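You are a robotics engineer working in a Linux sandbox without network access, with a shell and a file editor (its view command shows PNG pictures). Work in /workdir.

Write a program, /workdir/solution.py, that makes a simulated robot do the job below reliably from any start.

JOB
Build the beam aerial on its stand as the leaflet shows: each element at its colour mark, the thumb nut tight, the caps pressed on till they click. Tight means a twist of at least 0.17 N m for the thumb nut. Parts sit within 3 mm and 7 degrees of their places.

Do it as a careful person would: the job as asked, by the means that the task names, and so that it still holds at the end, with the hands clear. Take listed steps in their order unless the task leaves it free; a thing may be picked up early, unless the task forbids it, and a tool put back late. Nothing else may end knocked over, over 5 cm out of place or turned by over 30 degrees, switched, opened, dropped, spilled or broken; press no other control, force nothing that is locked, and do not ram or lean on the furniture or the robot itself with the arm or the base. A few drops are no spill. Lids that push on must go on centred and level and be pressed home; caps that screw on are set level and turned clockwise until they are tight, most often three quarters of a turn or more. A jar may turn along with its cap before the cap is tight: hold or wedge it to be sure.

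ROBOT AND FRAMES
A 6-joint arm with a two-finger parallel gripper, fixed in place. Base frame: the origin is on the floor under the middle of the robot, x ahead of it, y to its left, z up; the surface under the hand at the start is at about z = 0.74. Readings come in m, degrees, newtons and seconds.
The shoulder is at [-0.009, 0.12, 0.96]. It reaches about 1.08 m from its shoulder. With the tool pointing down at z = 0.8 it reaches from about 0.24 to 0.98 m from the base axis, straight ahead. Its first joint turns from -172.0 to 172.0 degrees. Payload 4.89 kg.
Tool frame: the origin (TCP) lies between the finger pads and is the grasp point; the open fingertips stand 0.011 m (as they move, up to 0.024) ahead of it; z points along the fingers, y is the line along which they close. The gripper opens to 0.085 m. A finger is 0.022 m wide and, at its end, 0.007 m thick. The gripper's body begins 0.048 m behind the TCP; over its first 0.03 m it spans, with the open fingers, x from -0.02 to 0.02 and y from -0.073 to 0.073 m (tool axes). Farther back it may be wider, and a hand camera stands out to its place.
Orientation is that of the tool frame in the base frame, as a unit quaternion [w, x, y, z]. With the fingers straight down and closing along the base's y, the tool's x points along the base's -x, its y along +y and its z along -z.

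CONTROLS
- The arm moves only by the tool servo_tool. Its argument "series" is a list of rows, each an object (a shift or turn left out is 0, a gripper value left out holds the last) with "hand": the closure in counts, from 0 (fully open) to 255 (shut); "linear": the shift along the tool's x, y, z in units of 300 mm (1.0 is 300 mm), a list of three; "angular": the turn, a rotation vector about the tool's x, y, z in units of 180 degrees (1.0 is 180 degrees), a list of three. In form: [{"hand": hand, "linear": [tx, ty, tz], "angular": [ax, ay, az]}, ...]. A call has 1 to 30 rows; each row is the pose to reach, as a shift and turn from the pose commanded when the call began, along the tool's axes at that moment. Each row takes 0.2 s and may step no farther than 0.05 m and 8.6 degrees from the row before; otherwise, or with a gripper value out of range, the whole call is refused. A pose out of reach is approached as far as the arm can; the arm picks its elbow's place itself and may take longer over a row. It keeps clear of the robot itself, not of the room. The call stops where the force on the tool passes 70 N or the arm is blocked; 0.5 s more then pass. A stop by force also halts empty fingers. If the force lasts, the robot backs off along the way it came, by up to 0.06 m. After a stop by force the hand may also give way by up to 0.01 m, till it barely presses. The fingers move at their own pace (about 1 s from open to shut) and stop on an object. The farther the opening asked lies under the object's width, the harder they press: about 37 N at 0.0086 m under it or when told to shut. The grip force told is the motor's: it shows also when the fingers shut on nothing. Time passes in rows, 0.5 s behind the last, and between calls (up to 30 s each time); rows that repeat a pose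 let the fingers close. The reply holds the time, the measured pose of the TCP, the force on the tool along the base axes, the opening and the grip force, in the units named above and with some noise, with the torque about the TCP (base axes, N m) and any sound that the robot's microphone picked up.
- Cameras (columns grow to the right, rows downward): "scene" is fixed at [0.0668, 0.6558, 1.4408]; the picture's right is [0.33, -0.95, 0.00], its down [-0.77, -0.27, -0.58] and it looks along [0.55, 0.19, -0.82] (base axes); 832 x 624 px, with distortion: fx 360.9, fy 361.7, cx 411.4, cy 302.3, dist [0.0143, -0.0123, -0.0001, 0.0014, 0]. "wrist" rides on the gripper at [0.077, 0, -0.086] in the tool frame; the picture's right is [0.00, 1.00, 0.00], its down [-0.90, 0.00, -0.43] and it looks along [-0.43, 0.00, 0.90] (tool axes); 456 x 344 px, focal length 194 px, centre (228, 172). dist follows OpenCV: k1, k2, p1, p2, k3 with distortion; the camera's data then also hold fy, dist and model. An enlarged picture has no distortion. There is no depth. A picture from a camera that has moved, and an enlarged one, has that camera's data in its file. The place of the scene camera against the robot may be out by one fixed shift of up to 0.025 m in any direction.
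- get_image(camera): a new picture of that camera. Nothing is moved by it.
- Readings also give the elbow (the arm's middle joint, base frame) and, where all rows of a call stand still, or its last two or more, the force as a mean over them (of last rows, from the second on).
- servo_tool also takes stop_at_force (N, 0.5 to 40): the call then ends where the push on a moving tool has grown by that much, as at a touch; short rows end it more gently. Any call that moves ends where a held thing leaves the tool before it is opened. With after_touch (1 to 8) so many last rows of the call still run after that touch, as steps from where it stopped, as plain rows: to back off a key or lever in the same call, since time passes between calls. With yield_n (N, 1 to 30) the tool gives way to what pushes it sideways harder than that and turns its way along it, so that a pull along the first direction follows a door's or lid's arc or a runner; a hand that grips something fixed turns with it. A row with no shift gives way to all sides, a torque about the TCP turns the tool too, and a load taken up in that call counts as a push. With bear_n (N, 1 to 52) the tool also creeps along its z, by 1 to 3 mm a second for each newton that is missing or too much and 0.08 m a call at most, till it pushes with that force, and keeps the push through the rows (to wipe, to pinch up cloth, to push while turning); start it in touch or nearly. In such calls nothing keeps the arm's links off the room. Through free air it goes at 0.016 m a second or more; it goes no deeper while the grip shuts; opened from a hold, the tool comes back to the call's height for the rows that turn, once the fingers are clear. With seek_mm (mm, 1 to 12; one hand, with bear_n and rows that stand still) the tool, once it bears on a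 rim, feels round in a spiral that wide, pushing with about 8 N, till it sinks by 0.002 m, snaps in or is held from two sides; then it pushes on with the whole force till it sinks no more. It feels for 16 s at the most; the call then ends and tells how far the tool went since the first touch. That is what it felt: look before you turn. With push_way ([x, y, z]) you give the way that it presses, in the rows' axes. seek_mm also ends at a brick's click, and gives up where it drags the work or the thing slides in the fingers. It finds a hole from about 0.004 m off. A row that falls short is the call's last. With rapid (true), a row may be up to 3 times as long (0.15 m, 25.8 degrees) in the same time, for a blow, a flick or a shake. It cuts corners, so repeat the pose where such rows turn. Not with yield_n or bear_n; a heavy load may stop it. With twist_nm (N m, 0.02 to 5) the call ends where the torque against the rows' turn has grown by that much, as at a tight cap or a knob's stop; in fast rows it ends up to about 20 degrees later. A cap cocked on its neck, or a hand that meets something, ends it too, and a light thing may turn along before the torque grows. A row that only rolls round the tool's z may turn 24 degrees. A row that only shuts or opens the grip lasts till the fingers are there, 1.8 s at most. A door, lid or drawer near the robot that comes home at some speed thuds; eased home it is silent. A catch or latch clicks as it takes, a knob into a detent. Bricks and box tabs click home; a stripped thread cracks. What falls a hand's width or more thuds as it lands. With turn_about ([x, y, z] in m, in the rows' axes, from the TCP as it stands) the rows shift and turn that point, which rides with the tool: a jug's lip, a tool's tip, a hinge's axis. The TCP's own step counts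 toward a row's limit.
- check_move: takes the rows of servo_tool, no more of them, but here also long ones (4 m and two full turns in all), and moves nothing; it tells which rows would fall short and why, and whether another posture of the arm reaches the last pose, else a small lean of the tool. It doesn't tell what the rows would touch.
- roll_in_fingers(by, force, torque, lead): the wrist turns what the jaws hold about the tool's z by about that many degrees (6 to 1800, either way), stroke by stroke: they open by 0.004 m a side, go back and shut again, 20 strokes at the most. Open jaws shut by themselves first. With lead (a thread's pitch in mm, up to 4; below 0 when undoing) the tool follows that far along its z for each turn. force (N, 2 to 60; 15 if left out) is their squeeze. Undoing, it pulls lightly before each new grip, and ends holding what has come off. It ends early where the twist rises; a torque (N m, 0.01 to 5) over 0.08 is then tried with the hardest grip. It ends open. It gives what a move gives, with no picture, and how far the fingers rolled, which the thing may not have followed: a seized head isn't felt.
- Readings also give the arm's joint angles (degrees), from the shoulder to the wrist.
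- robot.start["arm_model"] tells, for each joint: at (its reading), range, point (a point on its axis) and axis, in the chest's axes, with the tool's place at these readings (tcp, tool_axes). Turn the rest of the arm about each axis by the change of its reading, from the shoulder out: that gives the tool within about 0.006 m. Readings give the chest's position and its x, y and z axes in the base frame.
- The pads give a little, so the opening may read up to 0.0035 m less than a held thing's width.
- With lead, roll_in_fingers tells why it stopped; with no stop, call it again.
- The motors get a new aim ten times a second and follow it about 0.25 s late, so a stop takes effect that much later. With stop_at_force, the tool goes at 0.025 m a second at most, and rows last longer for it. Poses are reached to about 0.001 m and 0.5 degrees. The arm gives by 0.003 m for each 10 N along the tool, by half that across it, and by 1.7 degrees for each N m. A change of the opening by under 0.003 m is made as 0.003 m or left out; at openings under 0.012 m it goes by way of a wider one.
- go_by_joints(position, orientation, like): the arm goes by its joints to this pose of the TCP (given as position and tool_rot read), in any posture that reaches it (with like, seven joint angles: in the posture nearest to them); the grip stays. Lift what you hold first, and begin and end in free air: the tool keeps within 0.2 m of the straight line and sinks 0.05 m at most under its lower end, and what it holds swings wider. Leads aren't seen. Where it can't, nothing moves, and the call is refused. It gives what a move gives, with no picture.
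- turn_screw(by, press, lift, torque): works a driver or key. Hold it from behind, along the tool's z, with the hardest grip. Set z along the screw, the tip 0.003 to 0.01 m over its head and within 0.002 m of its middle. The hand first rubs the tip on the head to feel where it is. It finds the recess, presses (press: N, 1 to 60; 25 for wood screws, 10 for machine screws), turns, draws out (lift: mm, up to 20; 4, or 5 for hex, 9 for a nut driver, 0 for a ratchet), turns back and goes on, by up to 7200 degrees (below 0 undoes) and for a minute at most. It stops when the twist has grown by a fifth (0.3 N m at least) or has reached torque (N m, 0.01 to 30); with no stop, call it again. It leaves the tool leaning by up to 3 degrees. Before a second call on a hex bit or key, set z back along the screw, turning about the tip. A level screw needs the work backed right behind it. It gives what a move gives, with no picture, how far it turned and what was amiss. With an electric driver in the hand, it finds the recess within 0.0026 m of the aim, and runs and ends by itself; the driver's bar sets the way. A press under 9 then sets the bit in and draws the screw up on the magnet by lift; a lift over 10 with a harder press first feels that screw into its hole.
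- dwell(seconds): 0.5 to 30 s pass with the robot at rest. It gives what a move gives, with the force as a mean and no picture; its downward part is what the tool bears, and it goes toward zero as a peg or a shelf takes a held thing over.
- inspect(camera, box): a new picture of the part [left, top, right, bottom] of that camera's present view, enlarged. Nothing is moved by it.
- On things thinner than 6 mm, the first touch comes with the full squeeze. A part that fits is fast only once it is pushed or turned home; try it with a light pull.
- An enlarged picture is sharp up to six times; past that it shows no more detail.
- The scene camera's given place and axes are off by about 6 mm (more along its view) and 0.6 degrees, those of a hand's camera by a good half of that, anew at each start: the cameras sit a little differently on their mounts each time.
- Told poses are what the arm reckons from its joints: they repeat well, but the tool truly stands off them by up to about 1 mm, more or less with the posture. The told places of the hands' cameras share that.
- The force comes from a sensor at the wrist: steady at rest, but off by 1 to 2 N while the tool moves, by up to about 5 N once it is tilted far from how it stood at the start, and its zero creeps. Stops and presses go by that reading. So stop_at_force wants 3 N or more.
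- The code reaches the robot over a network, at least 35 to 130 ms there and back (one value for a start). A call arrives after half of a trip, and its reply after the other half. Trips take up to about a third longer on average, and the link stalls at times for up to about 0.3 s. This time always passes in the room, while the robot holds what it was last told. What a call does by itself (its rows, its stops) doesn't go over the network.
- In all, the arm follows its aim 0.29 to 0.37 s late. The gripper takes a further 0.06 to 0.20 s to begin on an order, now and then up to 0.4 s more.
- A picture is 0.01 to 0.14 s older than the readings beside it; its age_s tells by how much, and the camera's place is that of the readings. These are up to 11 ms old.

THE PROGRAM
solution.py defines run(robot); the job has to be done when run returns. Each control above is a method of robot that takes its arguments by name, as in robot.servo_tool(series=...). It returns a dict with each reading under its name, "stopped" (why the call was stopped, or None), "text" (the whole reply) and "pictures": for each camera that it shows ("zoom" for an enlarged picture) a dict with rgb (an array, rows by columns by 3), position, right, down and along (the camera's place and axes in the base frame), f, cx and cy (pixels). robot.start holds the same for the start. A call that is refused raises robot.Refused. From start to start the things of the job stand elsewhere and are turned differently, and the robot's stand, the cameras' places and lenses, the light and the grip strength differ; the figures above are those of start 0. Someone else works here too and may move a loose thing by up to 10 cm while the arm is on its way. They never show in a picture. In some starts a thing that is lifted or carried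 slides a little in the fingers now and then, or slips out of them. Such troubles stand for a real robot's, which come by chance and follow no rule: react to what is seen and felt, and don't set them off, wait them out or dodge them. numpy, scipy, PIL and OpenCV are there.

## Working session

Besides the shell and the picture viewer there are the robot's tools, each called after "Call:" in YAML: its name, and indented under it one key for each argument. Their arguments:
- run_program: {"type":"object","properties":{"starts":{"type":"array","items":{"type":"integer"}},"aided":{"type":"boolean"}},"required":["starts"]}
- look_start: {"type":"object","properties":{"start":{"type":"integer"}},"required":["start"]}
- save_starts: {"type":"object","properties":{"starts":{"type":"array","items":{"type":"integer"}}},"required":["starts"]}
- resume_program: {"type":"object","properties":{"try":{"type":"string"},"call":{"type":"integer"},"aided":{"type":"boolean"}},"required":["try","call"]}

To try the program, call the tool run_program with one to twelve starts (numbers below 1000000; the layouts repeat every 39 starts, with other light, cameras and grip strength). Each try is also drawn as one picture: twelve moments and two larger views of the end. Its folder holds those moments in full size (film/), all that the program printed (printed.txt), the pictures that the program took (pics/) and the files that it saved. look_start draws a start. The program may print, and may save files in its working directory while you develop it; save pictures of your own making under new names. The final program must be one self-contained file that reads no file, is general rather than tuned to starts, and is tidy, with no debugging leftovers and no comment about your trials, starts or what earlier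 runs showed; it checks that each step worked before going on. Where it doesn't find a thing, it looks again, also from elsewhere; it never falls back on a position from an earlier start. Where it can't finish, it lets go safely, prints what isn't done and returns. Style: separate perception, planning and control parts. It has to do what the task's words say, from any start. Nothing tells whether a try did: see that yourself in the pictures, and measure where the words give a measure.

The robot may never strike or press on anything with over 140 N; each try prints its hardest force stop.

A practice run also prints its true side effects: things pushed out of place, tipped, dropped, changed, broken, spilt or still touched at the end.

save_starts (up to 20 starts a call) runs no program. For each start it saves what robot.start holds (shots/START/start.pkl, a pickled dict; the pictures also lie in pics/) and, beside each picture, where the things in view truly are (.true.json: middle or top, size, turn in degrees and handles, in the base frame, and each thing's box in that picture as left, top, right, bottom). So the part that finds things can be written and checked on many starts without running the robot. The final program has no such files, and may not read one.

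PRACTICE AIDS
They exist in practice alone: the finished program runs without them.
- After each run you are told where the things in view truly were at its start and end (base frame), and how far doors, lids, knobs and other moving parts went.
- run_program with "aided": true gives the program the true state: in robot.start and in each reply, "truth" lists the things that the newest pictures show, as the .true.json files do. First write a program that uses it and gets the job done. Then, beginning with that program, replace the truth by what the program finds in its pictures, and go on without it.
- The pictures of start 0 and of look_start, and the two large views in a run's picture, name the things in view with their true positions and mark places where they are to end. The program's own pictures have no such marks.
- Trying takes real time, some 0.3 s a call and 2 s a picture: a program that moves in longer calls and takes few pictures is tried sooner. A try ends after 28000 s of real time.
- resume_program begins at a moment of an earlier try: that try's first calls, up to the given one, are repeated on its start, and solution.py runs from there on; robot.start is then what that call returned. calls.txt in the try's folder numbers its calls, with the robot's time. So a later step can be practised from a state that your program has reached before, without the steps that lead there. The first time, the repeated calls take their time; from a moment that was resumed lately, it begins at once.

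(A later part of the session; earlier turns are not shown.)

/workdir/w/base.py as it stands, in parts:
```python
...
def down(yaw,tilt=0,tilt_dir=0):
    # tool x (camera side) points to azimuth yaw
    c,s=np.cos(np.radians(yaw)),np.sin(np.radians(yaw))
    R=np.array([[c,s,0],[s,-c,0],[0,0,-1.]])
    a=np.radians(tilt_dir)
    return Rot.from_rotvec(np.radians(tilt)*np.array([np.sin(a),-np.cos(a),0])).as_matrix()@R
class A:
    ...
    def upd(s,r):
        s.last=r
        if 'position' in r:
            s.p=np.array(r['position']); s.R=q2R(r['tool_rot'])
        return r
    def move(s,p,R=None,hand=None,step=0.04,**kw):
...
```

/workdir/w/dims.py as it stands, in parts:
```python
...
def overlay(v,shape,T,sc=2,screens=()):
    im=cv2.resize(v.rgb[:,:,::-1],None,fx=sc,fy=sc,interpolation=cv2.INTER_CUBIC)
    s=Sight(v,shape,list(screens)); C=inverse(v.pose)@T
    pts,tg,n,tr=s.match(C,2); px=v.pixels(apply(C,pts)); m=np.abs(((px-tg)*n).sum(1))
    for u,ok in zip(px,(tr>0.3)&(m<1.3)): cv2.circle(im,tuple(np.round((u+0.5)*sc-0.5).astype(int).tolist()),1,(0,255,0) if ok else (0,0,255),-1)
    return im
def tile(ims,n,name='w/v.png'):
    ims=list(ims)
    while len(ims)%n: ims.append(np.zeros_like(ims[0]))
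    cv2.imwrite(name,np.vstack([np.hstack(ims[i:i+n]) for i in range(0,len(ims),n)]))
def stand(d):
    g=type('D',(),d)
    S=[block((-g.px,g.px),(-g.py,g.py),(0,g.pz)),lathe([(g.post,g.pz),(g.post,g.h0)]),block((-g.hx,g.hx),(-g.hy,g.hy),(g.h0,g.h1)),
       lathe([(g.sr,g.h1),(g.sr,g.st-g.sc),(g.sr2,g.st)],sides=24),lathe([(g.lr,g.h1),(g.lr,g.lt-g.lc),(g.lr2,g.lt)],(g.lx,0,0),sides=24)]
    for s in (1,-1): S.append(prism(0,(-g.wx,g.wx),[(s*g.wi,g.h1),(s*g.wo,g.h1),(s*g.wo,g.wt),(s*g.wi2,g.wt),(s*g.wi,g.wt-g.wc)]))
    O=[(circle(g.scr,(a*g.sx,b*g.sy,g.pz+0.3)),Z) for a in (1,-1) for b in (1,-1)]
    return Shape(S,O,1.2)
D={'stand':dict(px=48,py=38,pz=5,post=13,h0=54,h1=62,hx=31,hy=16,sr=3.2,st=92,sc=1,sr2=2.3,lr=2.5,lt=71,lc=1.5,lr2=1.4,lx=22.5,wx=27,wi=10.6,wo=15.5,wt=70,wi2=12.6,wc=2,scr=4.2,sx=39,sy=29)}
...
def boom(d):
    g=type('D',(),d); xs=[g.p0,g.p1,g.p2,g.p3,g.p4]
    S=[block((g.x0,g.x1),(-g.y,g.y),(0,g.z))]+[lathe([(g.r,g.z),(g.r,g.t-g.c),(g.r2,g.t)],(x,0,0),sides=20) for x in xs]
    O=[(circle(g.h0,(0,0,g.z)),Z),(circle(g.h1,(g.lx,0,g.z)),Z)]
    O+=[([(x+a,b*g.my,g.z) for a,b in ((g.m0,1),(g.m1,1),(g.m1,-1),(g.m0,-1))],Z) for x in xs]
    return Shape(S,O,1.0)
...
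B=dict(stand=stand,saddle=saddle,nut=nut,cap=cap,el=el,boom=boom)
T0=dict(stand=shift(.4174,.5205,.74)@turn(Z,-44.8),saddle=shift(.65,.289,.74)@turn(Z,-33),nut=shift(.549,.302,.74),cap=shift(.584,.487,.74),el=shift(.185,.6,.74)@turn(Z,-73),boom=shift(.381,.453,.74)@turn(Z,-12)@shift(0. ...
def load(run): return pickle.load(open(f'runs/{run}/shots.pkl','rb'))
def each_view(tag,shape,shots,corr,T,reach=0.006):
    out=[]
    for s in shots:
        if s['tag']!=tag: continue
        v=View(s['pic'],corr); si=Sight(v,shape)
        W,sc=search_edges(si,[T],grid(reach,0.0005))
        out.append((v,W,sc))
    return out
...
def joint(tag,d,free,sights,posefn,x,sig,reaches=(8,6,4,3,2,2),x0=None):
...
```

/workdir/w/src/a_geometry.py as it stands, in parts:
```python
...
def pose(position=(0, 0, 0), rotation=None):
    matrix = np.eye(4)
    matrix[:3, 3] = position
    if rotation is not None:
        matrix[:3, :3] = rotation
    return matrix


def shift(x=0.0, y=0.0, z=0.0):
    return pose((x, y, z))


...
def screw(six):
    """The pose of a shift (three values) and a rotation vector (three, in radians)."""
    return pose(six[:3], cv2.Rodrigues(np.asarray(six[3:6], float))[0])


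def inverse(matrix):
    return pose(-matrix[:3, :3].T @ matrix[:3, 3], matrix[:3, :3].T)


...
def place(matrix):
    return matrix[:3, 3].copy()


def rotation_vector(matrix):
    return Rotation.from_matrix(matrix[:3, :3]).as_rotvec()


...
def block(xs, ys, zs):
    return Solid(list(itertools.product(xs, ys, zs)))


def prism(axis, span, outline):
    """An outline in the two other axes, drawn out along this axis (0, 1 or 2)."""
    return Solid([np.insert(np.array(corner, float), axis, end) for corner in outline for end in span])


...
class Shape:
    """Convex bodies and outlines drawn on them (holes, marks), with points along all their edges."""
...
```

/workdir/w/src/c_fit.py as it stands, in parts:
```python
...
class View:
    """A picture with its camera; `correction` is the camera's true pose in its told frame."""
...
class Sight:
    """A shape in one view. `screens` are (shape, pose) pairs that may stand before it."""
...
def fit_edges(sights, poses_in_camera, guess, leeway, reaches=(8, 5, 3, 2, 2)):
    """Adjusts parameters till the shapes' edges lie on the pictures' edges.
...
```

View /workdir/w/v.png

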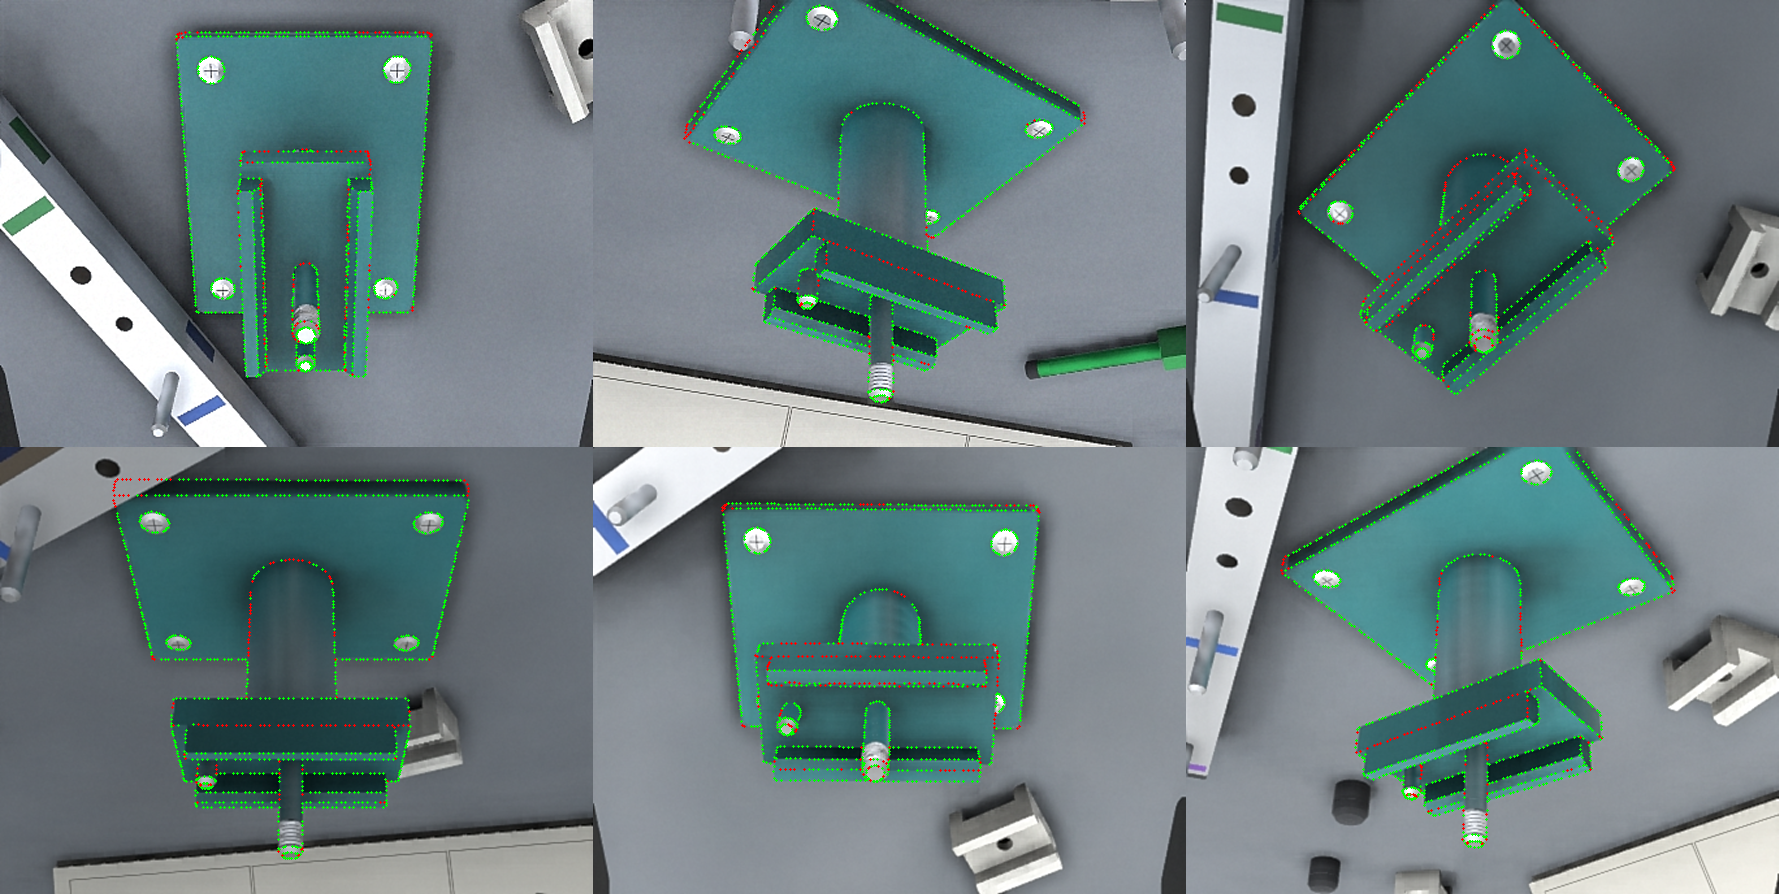

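```bash
cd /workdir; cat > w/t4.py <<'EOF'
exec(open('/workdir/w/dims.py').read())
runs=['007_start0','007_start39','007_start78']
d,x0=pickle.load(open('w/stand.pkl','rb'))
d={'px': 48, 'py': 38, 'pz': 6, 'post': 12.5, 'h0': 56, 'h1': 64, 'hx': 30, 'hy': 15.4, 'sr': 3, 'st': 92, 'sc': 1.2, 'sr2': 2, 'lr': 2.45, 'lt': 73, 'lc': 1.5, 'lr2': 1.5, 'lx': 22, 'wx': 26, 'wi': 10.4, 'wo': 15.4, 'wt': 72, 'wi2': 12.2, 'wc': 2, 'scr': 4, 'sx': 38, 'sy': 28}
sh=stand(d); corr=[]
for ri,run in enumerate(runs):
    vs=[View(s['pic']) for s in load(run) if s['tag']=='stand']
    for usef in (0,1):
        def posefn(x): return [np.diag([1+x[12],1+x[12],1,1])@inverse(v.told@screw(x[:6]))@T0['stand']@screw(x[6:12]) for v in vs]
        x,sup=fit_edges([Sight(v,sh) for v in vs],posefn,np.r_[x0[12*ri:12*ri+12],0],[.01]*3+[.02]*3+[.01]*3+[1e-3]*2+[.02]+[0.02 if usef else 1e-7],(4,3,2,2,2))
        print(np.round(x*1e3,2),np.round(np.mean(sup),3))
        if not usef: corr.append(screw(x[:6]))
pickle.dump(corr,open('w/corr.pkl','wb'))
ims=[]
for tag in ('saddle','nut','cap','el','boom'):
    d=D[tag]; sh=B[tag](d); S=[]; x=[]; sig=[]
    for ri,run in enumerate(runs):
        g=each_view(tag,sh,load(run),corr[ri],T0[tag],0.004)
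        e=np.median([place(inverse(T0[tag])@W) for v,W,sc in g],0); x+=list(e)+[0,0,0]; sig+=[.003]*2+[.0005]+[1e-4]*2+[.02 if tag not in('nut','cap') else 1e-4]; S+=[(v,ri) for v,_,_ in g]
    n0=len(x); x+=[0]*2*len(S); sig+=[2e-4]*2*len(S)
    def posefn(x): return [inverse(v.pose@shift(*x[n0+2*i:n0+2*i+2]))@T0[tag]@screw(x[6*r:6*r+6]) for i,(v,r) in enumerate(S)]
    d,x,rs=joint(tag,d,[k for k in d if k not in ('rb',)],[(v,[]) for v,r in S],posefn,x,sig,(12,10,8,6,4,4,3,3,2,2),x0=np.zeros(len(x)))
    print(np.round(x[:n0].reshape(-1,6)*1e3,2).tolist(),x[n0:].std()*1e3)
    sh=B[tag](d); Cs=posefn(x); L=list(zip(S,Cs))
    ims+=[overlay(v,sh,v.pose@C,1) for (v,r),C in [L[i] for i in (1,5,len(L)//2,len(L)-1)]]
tile(ims,4)
EOF
time python3 w/t4.py
```

```text
[ 0.87 -0.17  8.54 -1.2  -5.61  1.68  0.82  0.78 -1.   -0.27 -0.06 -2.36
 -0.  ] 0.779
[ 0.85 -0.17  9.62 -1.24 -5.56  1.75  0.82  0.77 -0.99 -0.29 -0.06 -2.42
 -4.7 ] 0.78
[ 0.09 -0.72  9.04  0.59 -0.92  2.39  1.97  4.1  -0.2  -0.14  0.05 -2.
 -0.  ] 0.748
[ 0.08 -0.7   9.93  0.57 -0.89  2.33  1.96  4.1  -0.17 -0.17  0.06 -1.97
 -4.02] 0.748
[ 1.09  1.33  7.06 -0.54 -1.07 -4.75  1.94  4.16 -0.94  0.04 -0.02 -1.6
 -0.  ] 0.77
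[ 1.08  1.32  8.1  -0.64 -1.02 -4.68  1.94  4.16 -0.92 -0.01 -0.02 -1.61
 -4.6 ] 0.771
saddle {'x': 13.06, 'y': 15.55, 'z0': 7.79, 'z1': 11.86, 'z2': 19.86, 'li': 10.36, 'li2': 11.99, 'lc': 1.88, 'wi': 7.37, 'wi2': 9.18, 'wc': 2.04, 'r': 3.04} support 0.85 res 0.17
[[-2.08, -0.2, -0.98, -0.0, 0.0, 1.16], [0.1, 2.75, -0.17, 0.0, 0.0, 1.65], [0.04, 2.58, -0.77, 0.0, -0.0, 2.19]] 0.14763091266834472
nut {'rb': 7.0, 'z0': 3.16, 'z1': 13.67, 'r': 12.0, 'rh': 3.24} support 0.8 res 0.5
[[-2.03, 0.79, 0.04, -0.0, -0.0, 0.0], [1.47, 2.17, 0.53, 0.0, -0.0, 0.0], [1.25, 2.09, 0.08, -0.0, -0.0, -0.0]] 0.11333354904556571
cap {'r': 8.49, 'z0': 13.75, 'r2': 6.51, 'z1': 16.27} support 0.65 res 0.3
[[-2.51, 1.24, -0.9, -0.0, 0.0, 0.0], [0.72, 2.62, -0.13, -0.0, 0.0, -0.0], [0.59, 2.62, -0.65, 0.0, 0.0, 0.0]] 0.10805212827584527
el {'x': 7.04, 'y': 15.02, 'z': 13.83, 'r': 3.8, 'zc': 6.94, 'L': 69.98, 'rh': 3.03} support 0.86 res 0.28
[[-0.92, -2.3, -0.57, -0.0, -0.0, 8.18], [-1.63, 0.9, -0.05, 0.0, -0.0, 9.68], [-1.47, 1.05, -0.68, 0.0, -0.0, 10.97]] 0.08713763619097353
boom {'x0': -176.02, 'x1': 161.94, 'y': 10.07, 'z': 19.87, 'p0': -153.54, 'p1': -85.04, 'p2': -42.01, 'p3': 48.06, 'p4': 138.63, 'r': 2.5, 't': 47.91, 'c': 1.3, 'r2': 1.49, 'h0': 3.4, 'h1': 2.9, 'lx': 22.01, 'm0': 14.56, 'm1': 19.48, 'my': 10.07} support 0.79 res 0.17
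[[-4.45, 0.3, -0.8, -0.0, 0.01, -0.07], [-1.62, 2.34, -0.1, -0.0, 0.0, 0.82], [-1.67, 2.36, -0.73, 0.0, -0.0, 1.05]] 0.09443556089378408
real	0m32.621s
user	0m57.916s
sys	0m1.317s
```

View /workdir/w/v.png

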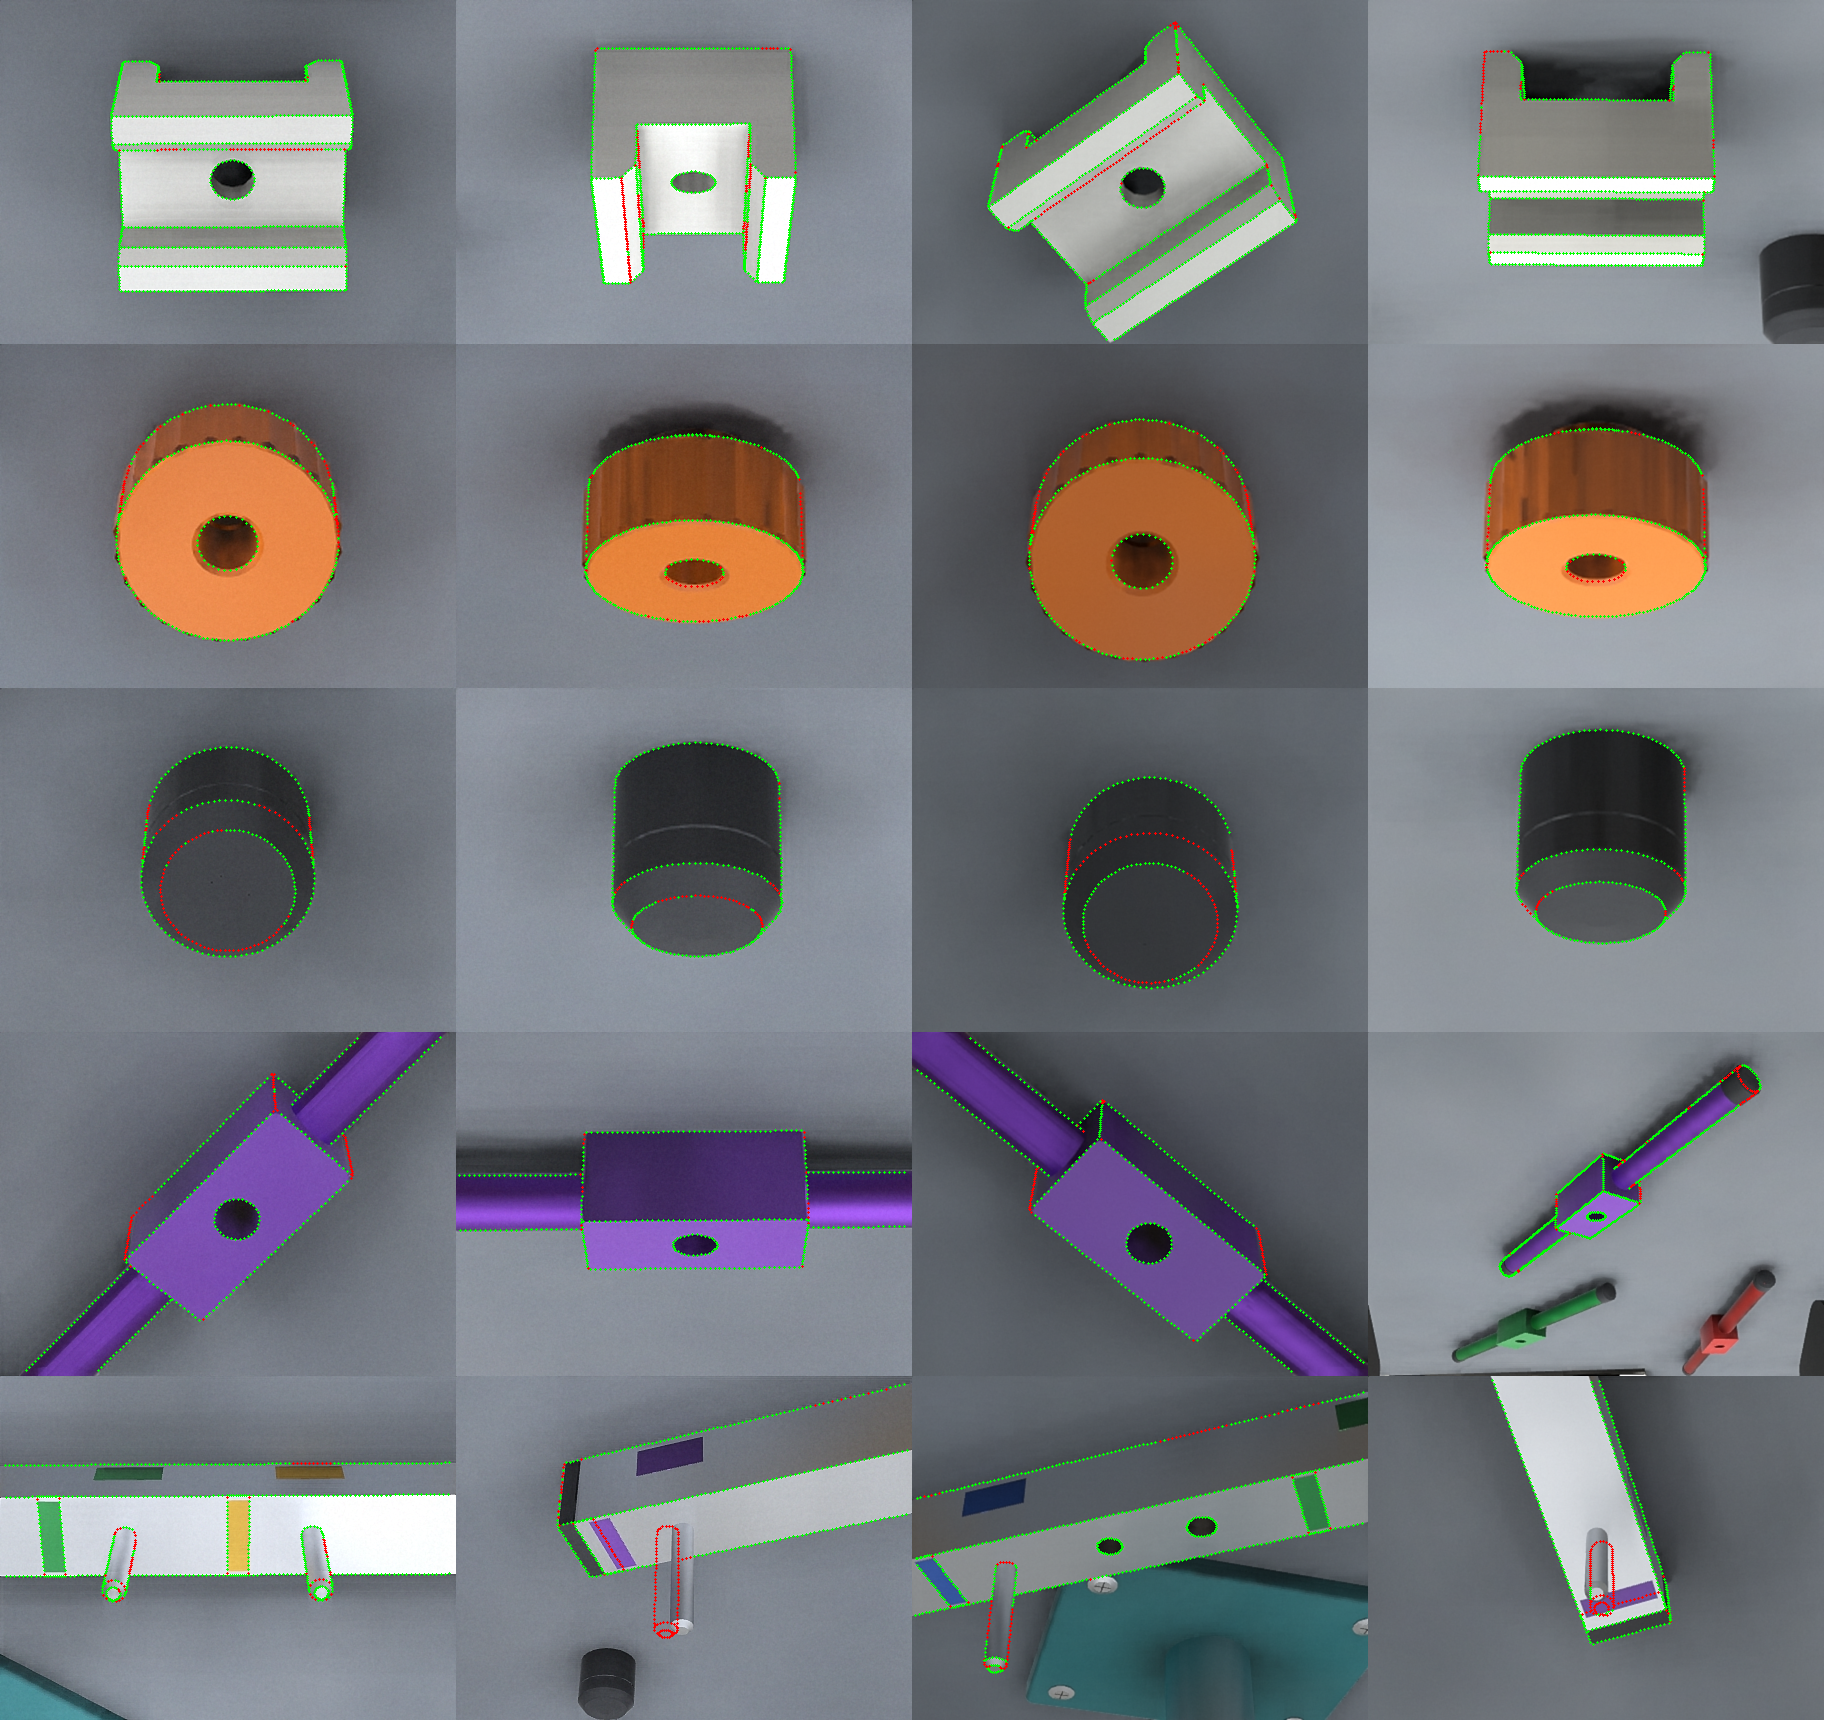

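```bash
cd /workdir; cat > w/t5.py <<'EOF'
exec(open('/workdir/w/dims.py').read())
runs=['007_start0','007_start39','007_start78']
corr=pickle.load(open('w/corr.pkl','rb'))
tag='boom'; d={'x0': -176.02, 'x1': 161.94, 'y': 10.07, 'z': 19.87, 'p0': -150, 'p1': -85.04, 'p2': -42.01, 'p3': 48.06, 'p4': 135, 'r': 2.5, 't': 47.91, 'c': 1.3, 'r2': 1.49, 'h0': 3.4, 'h1': 2.9, 'lx': 22.01, 'm0': 14.56, 'm1': 19.48, 'my': 10.07}
sh=boom(d); S=[(View(s['pic'],corr[ri]),ri) for ri,run in enumerate(runs) for s in load(run) if s['tag']==tag]
x=list(np.array([[-4.45, 0.3, -0.8, -0.0, 0.01, -0.07], [-1.62, 2.34, -0.1, -0.0, 0.0, 0.82], [-1.67, 2.36, -0.73, 0.0, -0.0, 1.05]]).ravel()*1e-3); sig=([.003]*2+[.0005]+[1e-4]*2+[.02])*3
n0=len(x); x+=[0]*2*len(S); sig+=[2e-4]*2*len(S)
def posefn(x): return [inverse(v.pose@shift(*x[n0+2*i:n0+2*i+2]))@T0[tag]@screw(x[6*r:6*r+6]) for i,(v,r) in enumerate(S)]
d,x,rs=joint(tag,d,list(d),[(v,[]) for v,r in S],posefn,x,sig,(6,4,4,3,3,2,2))
sh=boom(d); Cs=posefn(x); ims=[overlay(S[i][0],sh,S[i][0].pose@Cs[i],1.3) for i in (0,9,5)]
def pads(g,w):
    g=type('D',(),g)
    return Shape([block((-g.x,g.x),(s*(w/2+g.y0),s*(w/2+g.y1)),(g.z0,g.z1)) for s in (1,-1)])
for ri,run in enumerate(runs):
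    for k,s in enumerate([s for s in load(run) if s['tag']=='finger']):
        if ri==0 and k in (0,2,4) or ri>0 and k==3 or ri==2 and k==2:
            v=View(s['pic'],corr[ri]); w=s['op']*1e3; tip=11+np.sqrt(57.5**2-(37-(42.7-w/2))**2)-44
            v.rgb=(255*(v.rgb/255.)**0.6).astype('u1')
            ims.append(overlay(v,pads(dict(x=11,y0=0,y1=7,z0=tip-37.5,z1=tip),w),pose(s['p'],s['R']),1.3))
tile(ims,3)
EOF
time python3 w/t5.py
```

```text
boom {'x0': -176.04, 'x1': 162.0, 'y': 10.07, 'z': 19.9, 'p0': -150.01, 'p1': -85.04, 'p2': -42.0, 'p3': 48.07, 'p4': 135.06, 'r': 2.5, 't': 47.94, 'c': 1.3, 'r2': 1.49, 'h0': 3.4, 'h1': 2.9, 'lx': 22.02, 'm0': 14.56, 'm1': 19.48, 'my': 10.07} support 0.88 res 0.17
real	0m16.480s
user	0m30.601s
sys	0m1.478s
```

View /workdir/w/v.png

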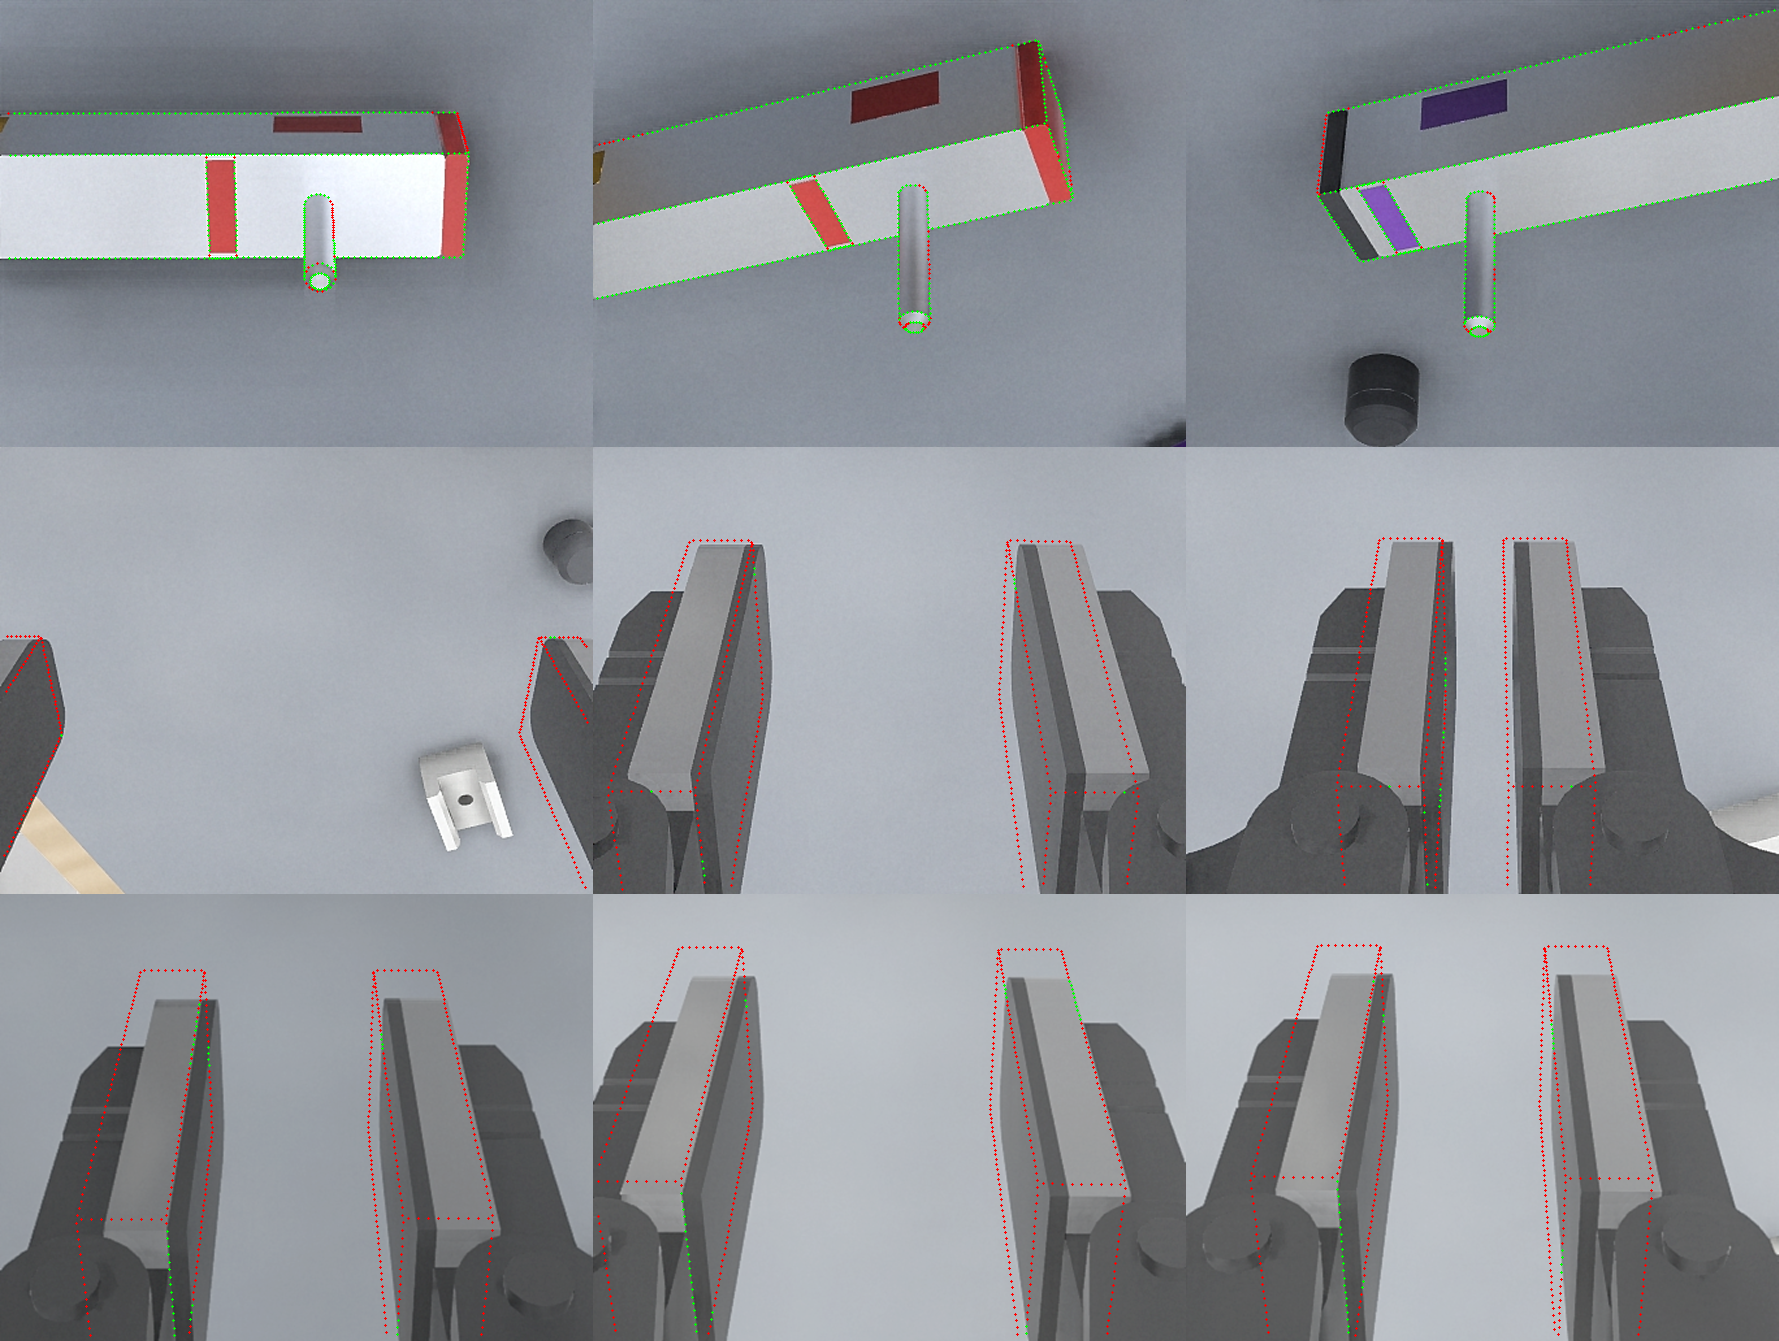

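```bash
cd /workdir; cat > w/t6.py <<'EOF'
exec(open('/workdir/w/dims.py').read())
np.set_printoptions(suppress=True,linewidth=150)
runs=['007_start0','007_start39','007_start78']
corr=pickle.load(open('w/corr.pkl','rb'))
for ri,run in enumerate(runs):
    M=[inverse(pose(s['p'],s['R']))@View(s['pic']).told for s in load(run)]
    P=np.array([place(m) for m in M])*1e3; print(P.mean(0),P.std(0), 'calibrated',place(M[0]@corr[ri])*1e3, np.degrees(rotation_vector(M[0]@corr[ri])))
    for k in range(0,13,2): print('   ',np.round(P[k],2),np.round(np.degrees(rotation_vector(M[k])),2))
    for tag,e in zip(('saddle','nut','cap','el','boom'),{0:[[-2.08, -0.2],[-2.03, 0.79],[-2.51, 1.24],[-0.92, -2.3],[-4.45+2, 0.3]],1:[[0.1, 2.75],[1.47, 2.17],[0.72, 2.62],[-1.63, 0.9],[-1.62+2, 2.34]],2:[[0.04, 2.58],[1.25, 2.09],[0.59, 2.62],[-1.47, 1.05],[-1.67+2, 2.36]]}[ri]):
        print('      ',tag,np.round(T0[tag][:2,:2]@e,1),end='')
    print()
EOF
python3 w/t6.py
```

```text
[ 77.35296801   0.83751948 -85.62568037] [1.1000659  0.93446772 0.35418816] calibrated [ 74.12683121  -0.8035467  -77.94559377] [-19.72510584 -20.28949263  88.41879044]
    [ 77.64  -1.67 -85.73] [-19.89 -20.    88.26]
    [ 78.4    0.79 -85.7 ] [-19.96 -19.89  88.37]
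    [ 76.08   1.51 -85.61] [-20.05 -19.98  88.44]
    [ 75.33  -0.76 -85.35] [-20.07 -20.07  88.44]
    [ 76.63   1.32 -85.43] [-20.11 -19.86  88.32]
    [ 78.28   0.93 -86.27] [-19.99 -19.79  88.37]
    [ 77.06   1.62 -85.9 ] [-19.98 -19.87  88.4 ]
       saddle [-1.9  1. ]       nut [-2.   0.8]       cap [-2.5  1.2]       el [-2.5  0.2]       boom [-2.3  0.8]
[ 75.8232873    0.36670622 -85.06508005] [1.05364277 1.45753356 0.47355022] calibrated [ 75.36945758   1.44245397 -76.52811366] [-19.88518871 -19.9708164   88.54394928]
    [ 78.6    1.36 -85.  ] [-19.92 -19.97  88.39]
    [ 75.11   1.63 -85.2 ] [-19.97 -20.02  88.45]
    [ 75.38  -1.48 -85.31] [-20.04 -20.05  88.43]
    [ 78.18  -1.94 -85.53] [-19.95 -20.04  88.5 ]
    [ 75.61  -1.12 -84.32] [-19.97 -19.89  88.41]
    [ 75.61   1.23 -84.69] [-20.02 -19.88  88.42]
    [ 74.49   0.29 -85.13] [-20.   -19.96  88.52]
       saddle [1.6 2.3]       nut [1.5 2.2]       cap [0.7 2.6]       el [0.4 1.8]       boom [0.9 2.2]
[ 75.91895953   0.5770677  -85.16273969] [1.10481974 1.38653073 0.45958616] calibrated [ 74.61517018   2.13340438 -79.62808579] [-19.91405024 -20.00429334  88.04339376]
    [ 78.85   1.03 -85.44] [-20.  -19.9  88.3]
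    [ 75.49   2.1  -85.65] [-19.95 -19.95  88.39]
    [ 74.86  -0.97 -85.31] [-19.88 -19.97  88.47]
    [ 77.55  -1.5  -85.79] [-19.88 -19.98  88.42]
    [ 75.39  -0.95 -84.51] [-20.01 -19.94  88.26]
    [ 76.4    2.05 -84.61] [-20.08 -20.03  88.41]
    [ 74.74   0.83 -85.36] [-19.93 -20.13  88.45]
       saddle [1.4 2.1]       nut [1.2 2.1]       cap [0.6 2.6]       el [0.6 1.7]       boom [0.8 2.2]
```

```bash
cd /workdir; cat > w/t6.py <<'EOF'
exec(open('/workdir/w/dims.py').read())
from scipy.optimize import least_squares
np.set_printoptions(suppress=True,linewidth=150)
runs=['007_start0','007_start39','007_start78']
corr=pickle.load(open('w/corr.pkl','rb'))
M0=pose((.077,0,-.086),np.array([[0,1,0],[-.903,0,-.43],[-.43,0,.903]]).T/1.00016)
for ri,run in enumerate(runs):
    S=[(pose(s['p'],s['R']),View(s['pic']).told) for s in load(run)]
    def f(x):
        o=[]
        for T,C in S:
            P=shift(*x[:3])@T@M0@screw(x[6:]); P[:3,:3]=screw(np.r_[0,0,0,x[3:6]])[:3,:3]@P[:3,:3]
            e=inverse(P)@C; o.append(np.r_[place(e),rotation_vector(e)*.1])
        return np.array(o)
    x=least_squares(lambda x:f(x).ravel(),np.zeros(12)).x; print(np.round(x*1e3,2),'res',np.round(f(x).std(0)*1e3,3))
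EOF
python3 w/t6.py
```

```text
[-1.51  0.87 -0.6   0.19  1.01  1.04 -0.05  0.2  -0.03 -0.6  -0.1   0.27] res [0.21  0.185 0.186 0.075 0.086 0.083]
[ 1.4   1.72 -0.94  0.25  0.43 -0.2  -0.01  0.29 -0.12 -0.13 -0.33  0.48] res [0.177 0.194 0.167 0.075 0.089 0.086]
[ 1.13  1.84 -0.9   0.12 -0.89  1.    0.07  0.29 -0.17 -0.05 -0.61  1.11] res [0.273 0.224 0.196 0.091 0.115 0.094]
```

```bash
cd /workdir; cat > w/t5.py <<'EOF'
exec(open('/workdir/w/dims.py').read())
np.set_printoptions(suppress=True,linewidth=150)
runs=['007_start0','007_start39','007_start78']
corr=pickle.load(open('w/corr.pkl','rb'))
Bs=np.array([[-1.51,0.87,-0.6],[1.4,1.72,-.94],[1.13,1.84,-.9]])*MM
def pads(g):
    g=type('D',(),g)
    return Shape([prism(1,(g.y0,g.y1),[(-g.x,g.z0),(g.x,g.z0),(g.x,g.z1-1),(g.x-1,g.z1),(1-g.x,g.z1),(-g.x,g.z1-1)])],[([(g.x,g.ys,g.z0),(g.x,g.ys,g.z1-1)],X)])
B['pad']=pads
S=[]
for ri,run in enumerate(runs):
    for k,s in enumerate([s for s in load(run) if s['tag']=='finger']):
        v=View(s['pic'],corr[ri]); w=s['op']*1e3; tip=11+np.sqrt(57.5**2-(37-(42.7-w/2))**2)-44
        v.rgb=(255*(v.rgb/255.)**0.6).astype('u1')
        for sg in (1,-1):
            S.append((v,ri,shift(*Bs[ri])@pose(s['p'],s['R'])@np.diag([1,sg,1,1])@shift(0,w/2*MM,tip*MM),w))
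d=dict(x=11,y0=0,y1=7,z0=-37.5,z1=0,ys=1.8)
def posefn(x): return [inverse(v.pose)@shift(*x[3*r:3*r+3])@T for v,r,T,w in S]
d,x,rs=joint('pad',d,list(d),[(v,[]) for v,*_ in S],posefn,np.zeros(9),[5e-4]*9,(10,8,6,4,4,3,2,2))
print(x.reshape(3,3)*1e3,np.round(rs,2))
Cs=posefn(x); sh=pads(d)
tile([overlay(S[i][0],sh,S[i][0].pose@Cs[i],1.3) for i in (2,5,16,19,24,27)],3)
EOF
time python3 w/t5.py
```

```text
pad {'x': 10.95, 'y0': -0.05, 'y1': 6.55, 'z0': -37.76, 'z1': -0.47, 'ys': 1.51} support 0.76 res 0.32
[[-0.44384061 -0.25367475 -0.11848407]
 [-0.21572077  0.12297203  0.00295317]
 [ 0.05894644  0.03683109  0.10971731]] [0.71 0.68 0.72 0.73 0.86 0.83 0.85 0.84 0.81 0.75 0.67 0.67 0.72 0.69 0.84 0.83 0.83 0.83 0.74 0.78 0.68 0.66 0.75 0.7  0.55 0.83 0.84 0.83 0.7
 0.82]
real	0m1.134s
user	0m1.252s
sys	0m0.069s
```

View /workdir/w/v.png

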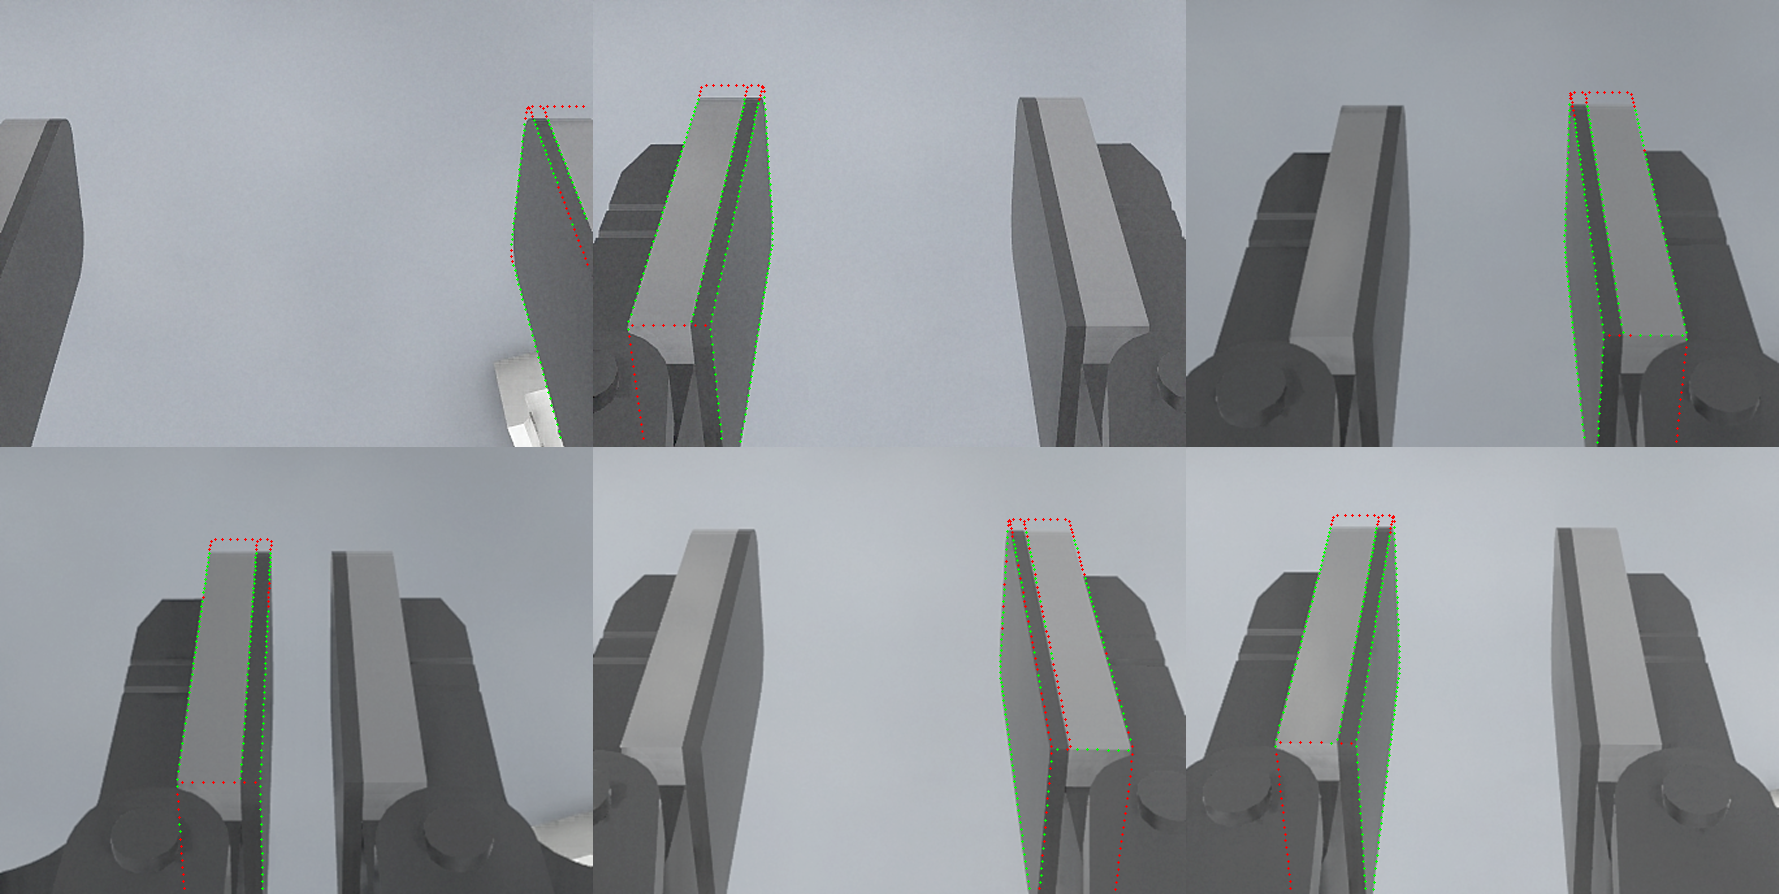

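```bash
cd /workdir; sed -i 's/^            print(.move.*$/            pass/; s/^        print(.zoom.*$//' w/base.py; cat w/base.py > solution.py; cat >> solution.py <<'EOF'
def run(robot):
    a=A(robot)
    def shot(tag,cam='wrist'):
        r=robot.get_image(camera=cam); a.shots.append(dict(tag=tag,pic=r['pictures'][cam],p=a.p,R=a.R,op=a.last['opening']))
    th=robot.start['truth']; th=th['things'] if isinstance(th,dict) else th
    c=np.mean([t['centre'] for t in th],0); az=np.degrees(np.arctan2(c[1],c[0]-0.06))
    az0=np.degrees(np.arctan2(a.p[1],a.p[0]-0.06))
    def at(az,r,z,tilt):
        a.move([0.06+r*np.cos(np.radians(az)),r*np.sin(np.radians(az)),z],down(az+180,tilt,az))
    at(az0,0.5,1.22,20); shot('first')
    at(az,0.5,1.22,20); shot('second')
    for d in (-25,0,25):
        at(az+d,0.72,1.12,-5); shot('near')
    sc=robot.start['pictures']['scene']
    if abs(sc['position'][1]+0.6226)<0.001:
        def szoom(P,half,tag):
            d=np.array(P)-sc['position']; z=d@sc['along']; u=sc['cx']+sc['f']*(d@sc['right'])/z; v=sc['cy']+sc['f']*(d@sc['down'])/z; h=sc['f']*half/z
            r=robot.inspect(camera='scene',box=[int(max(0,u-h*1.33)),int(max(0,v-h)),int(min(832,u+h*1.33)),int(min(624,v+h))])
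            a.shots.append(dict(tag=tag,pic=r['pictures']['zoom'],p=a.p,R=a.R,op=a.last['opening']))
        at(0,0.6,1.2,0)
        for yaw,h in ((247,0),(247,170),(157,170)):
            a.move([0.66,-0.05,1.22],down(yaw),hand=h); a.upd(robot.dwell(seconds=1)); szoom(a.p+[0,0,0.1],0.16,'grip')
    pickle.dump(a.shots,open('shots.pkl','wb'))
EOF
```

```text
(no output)
```

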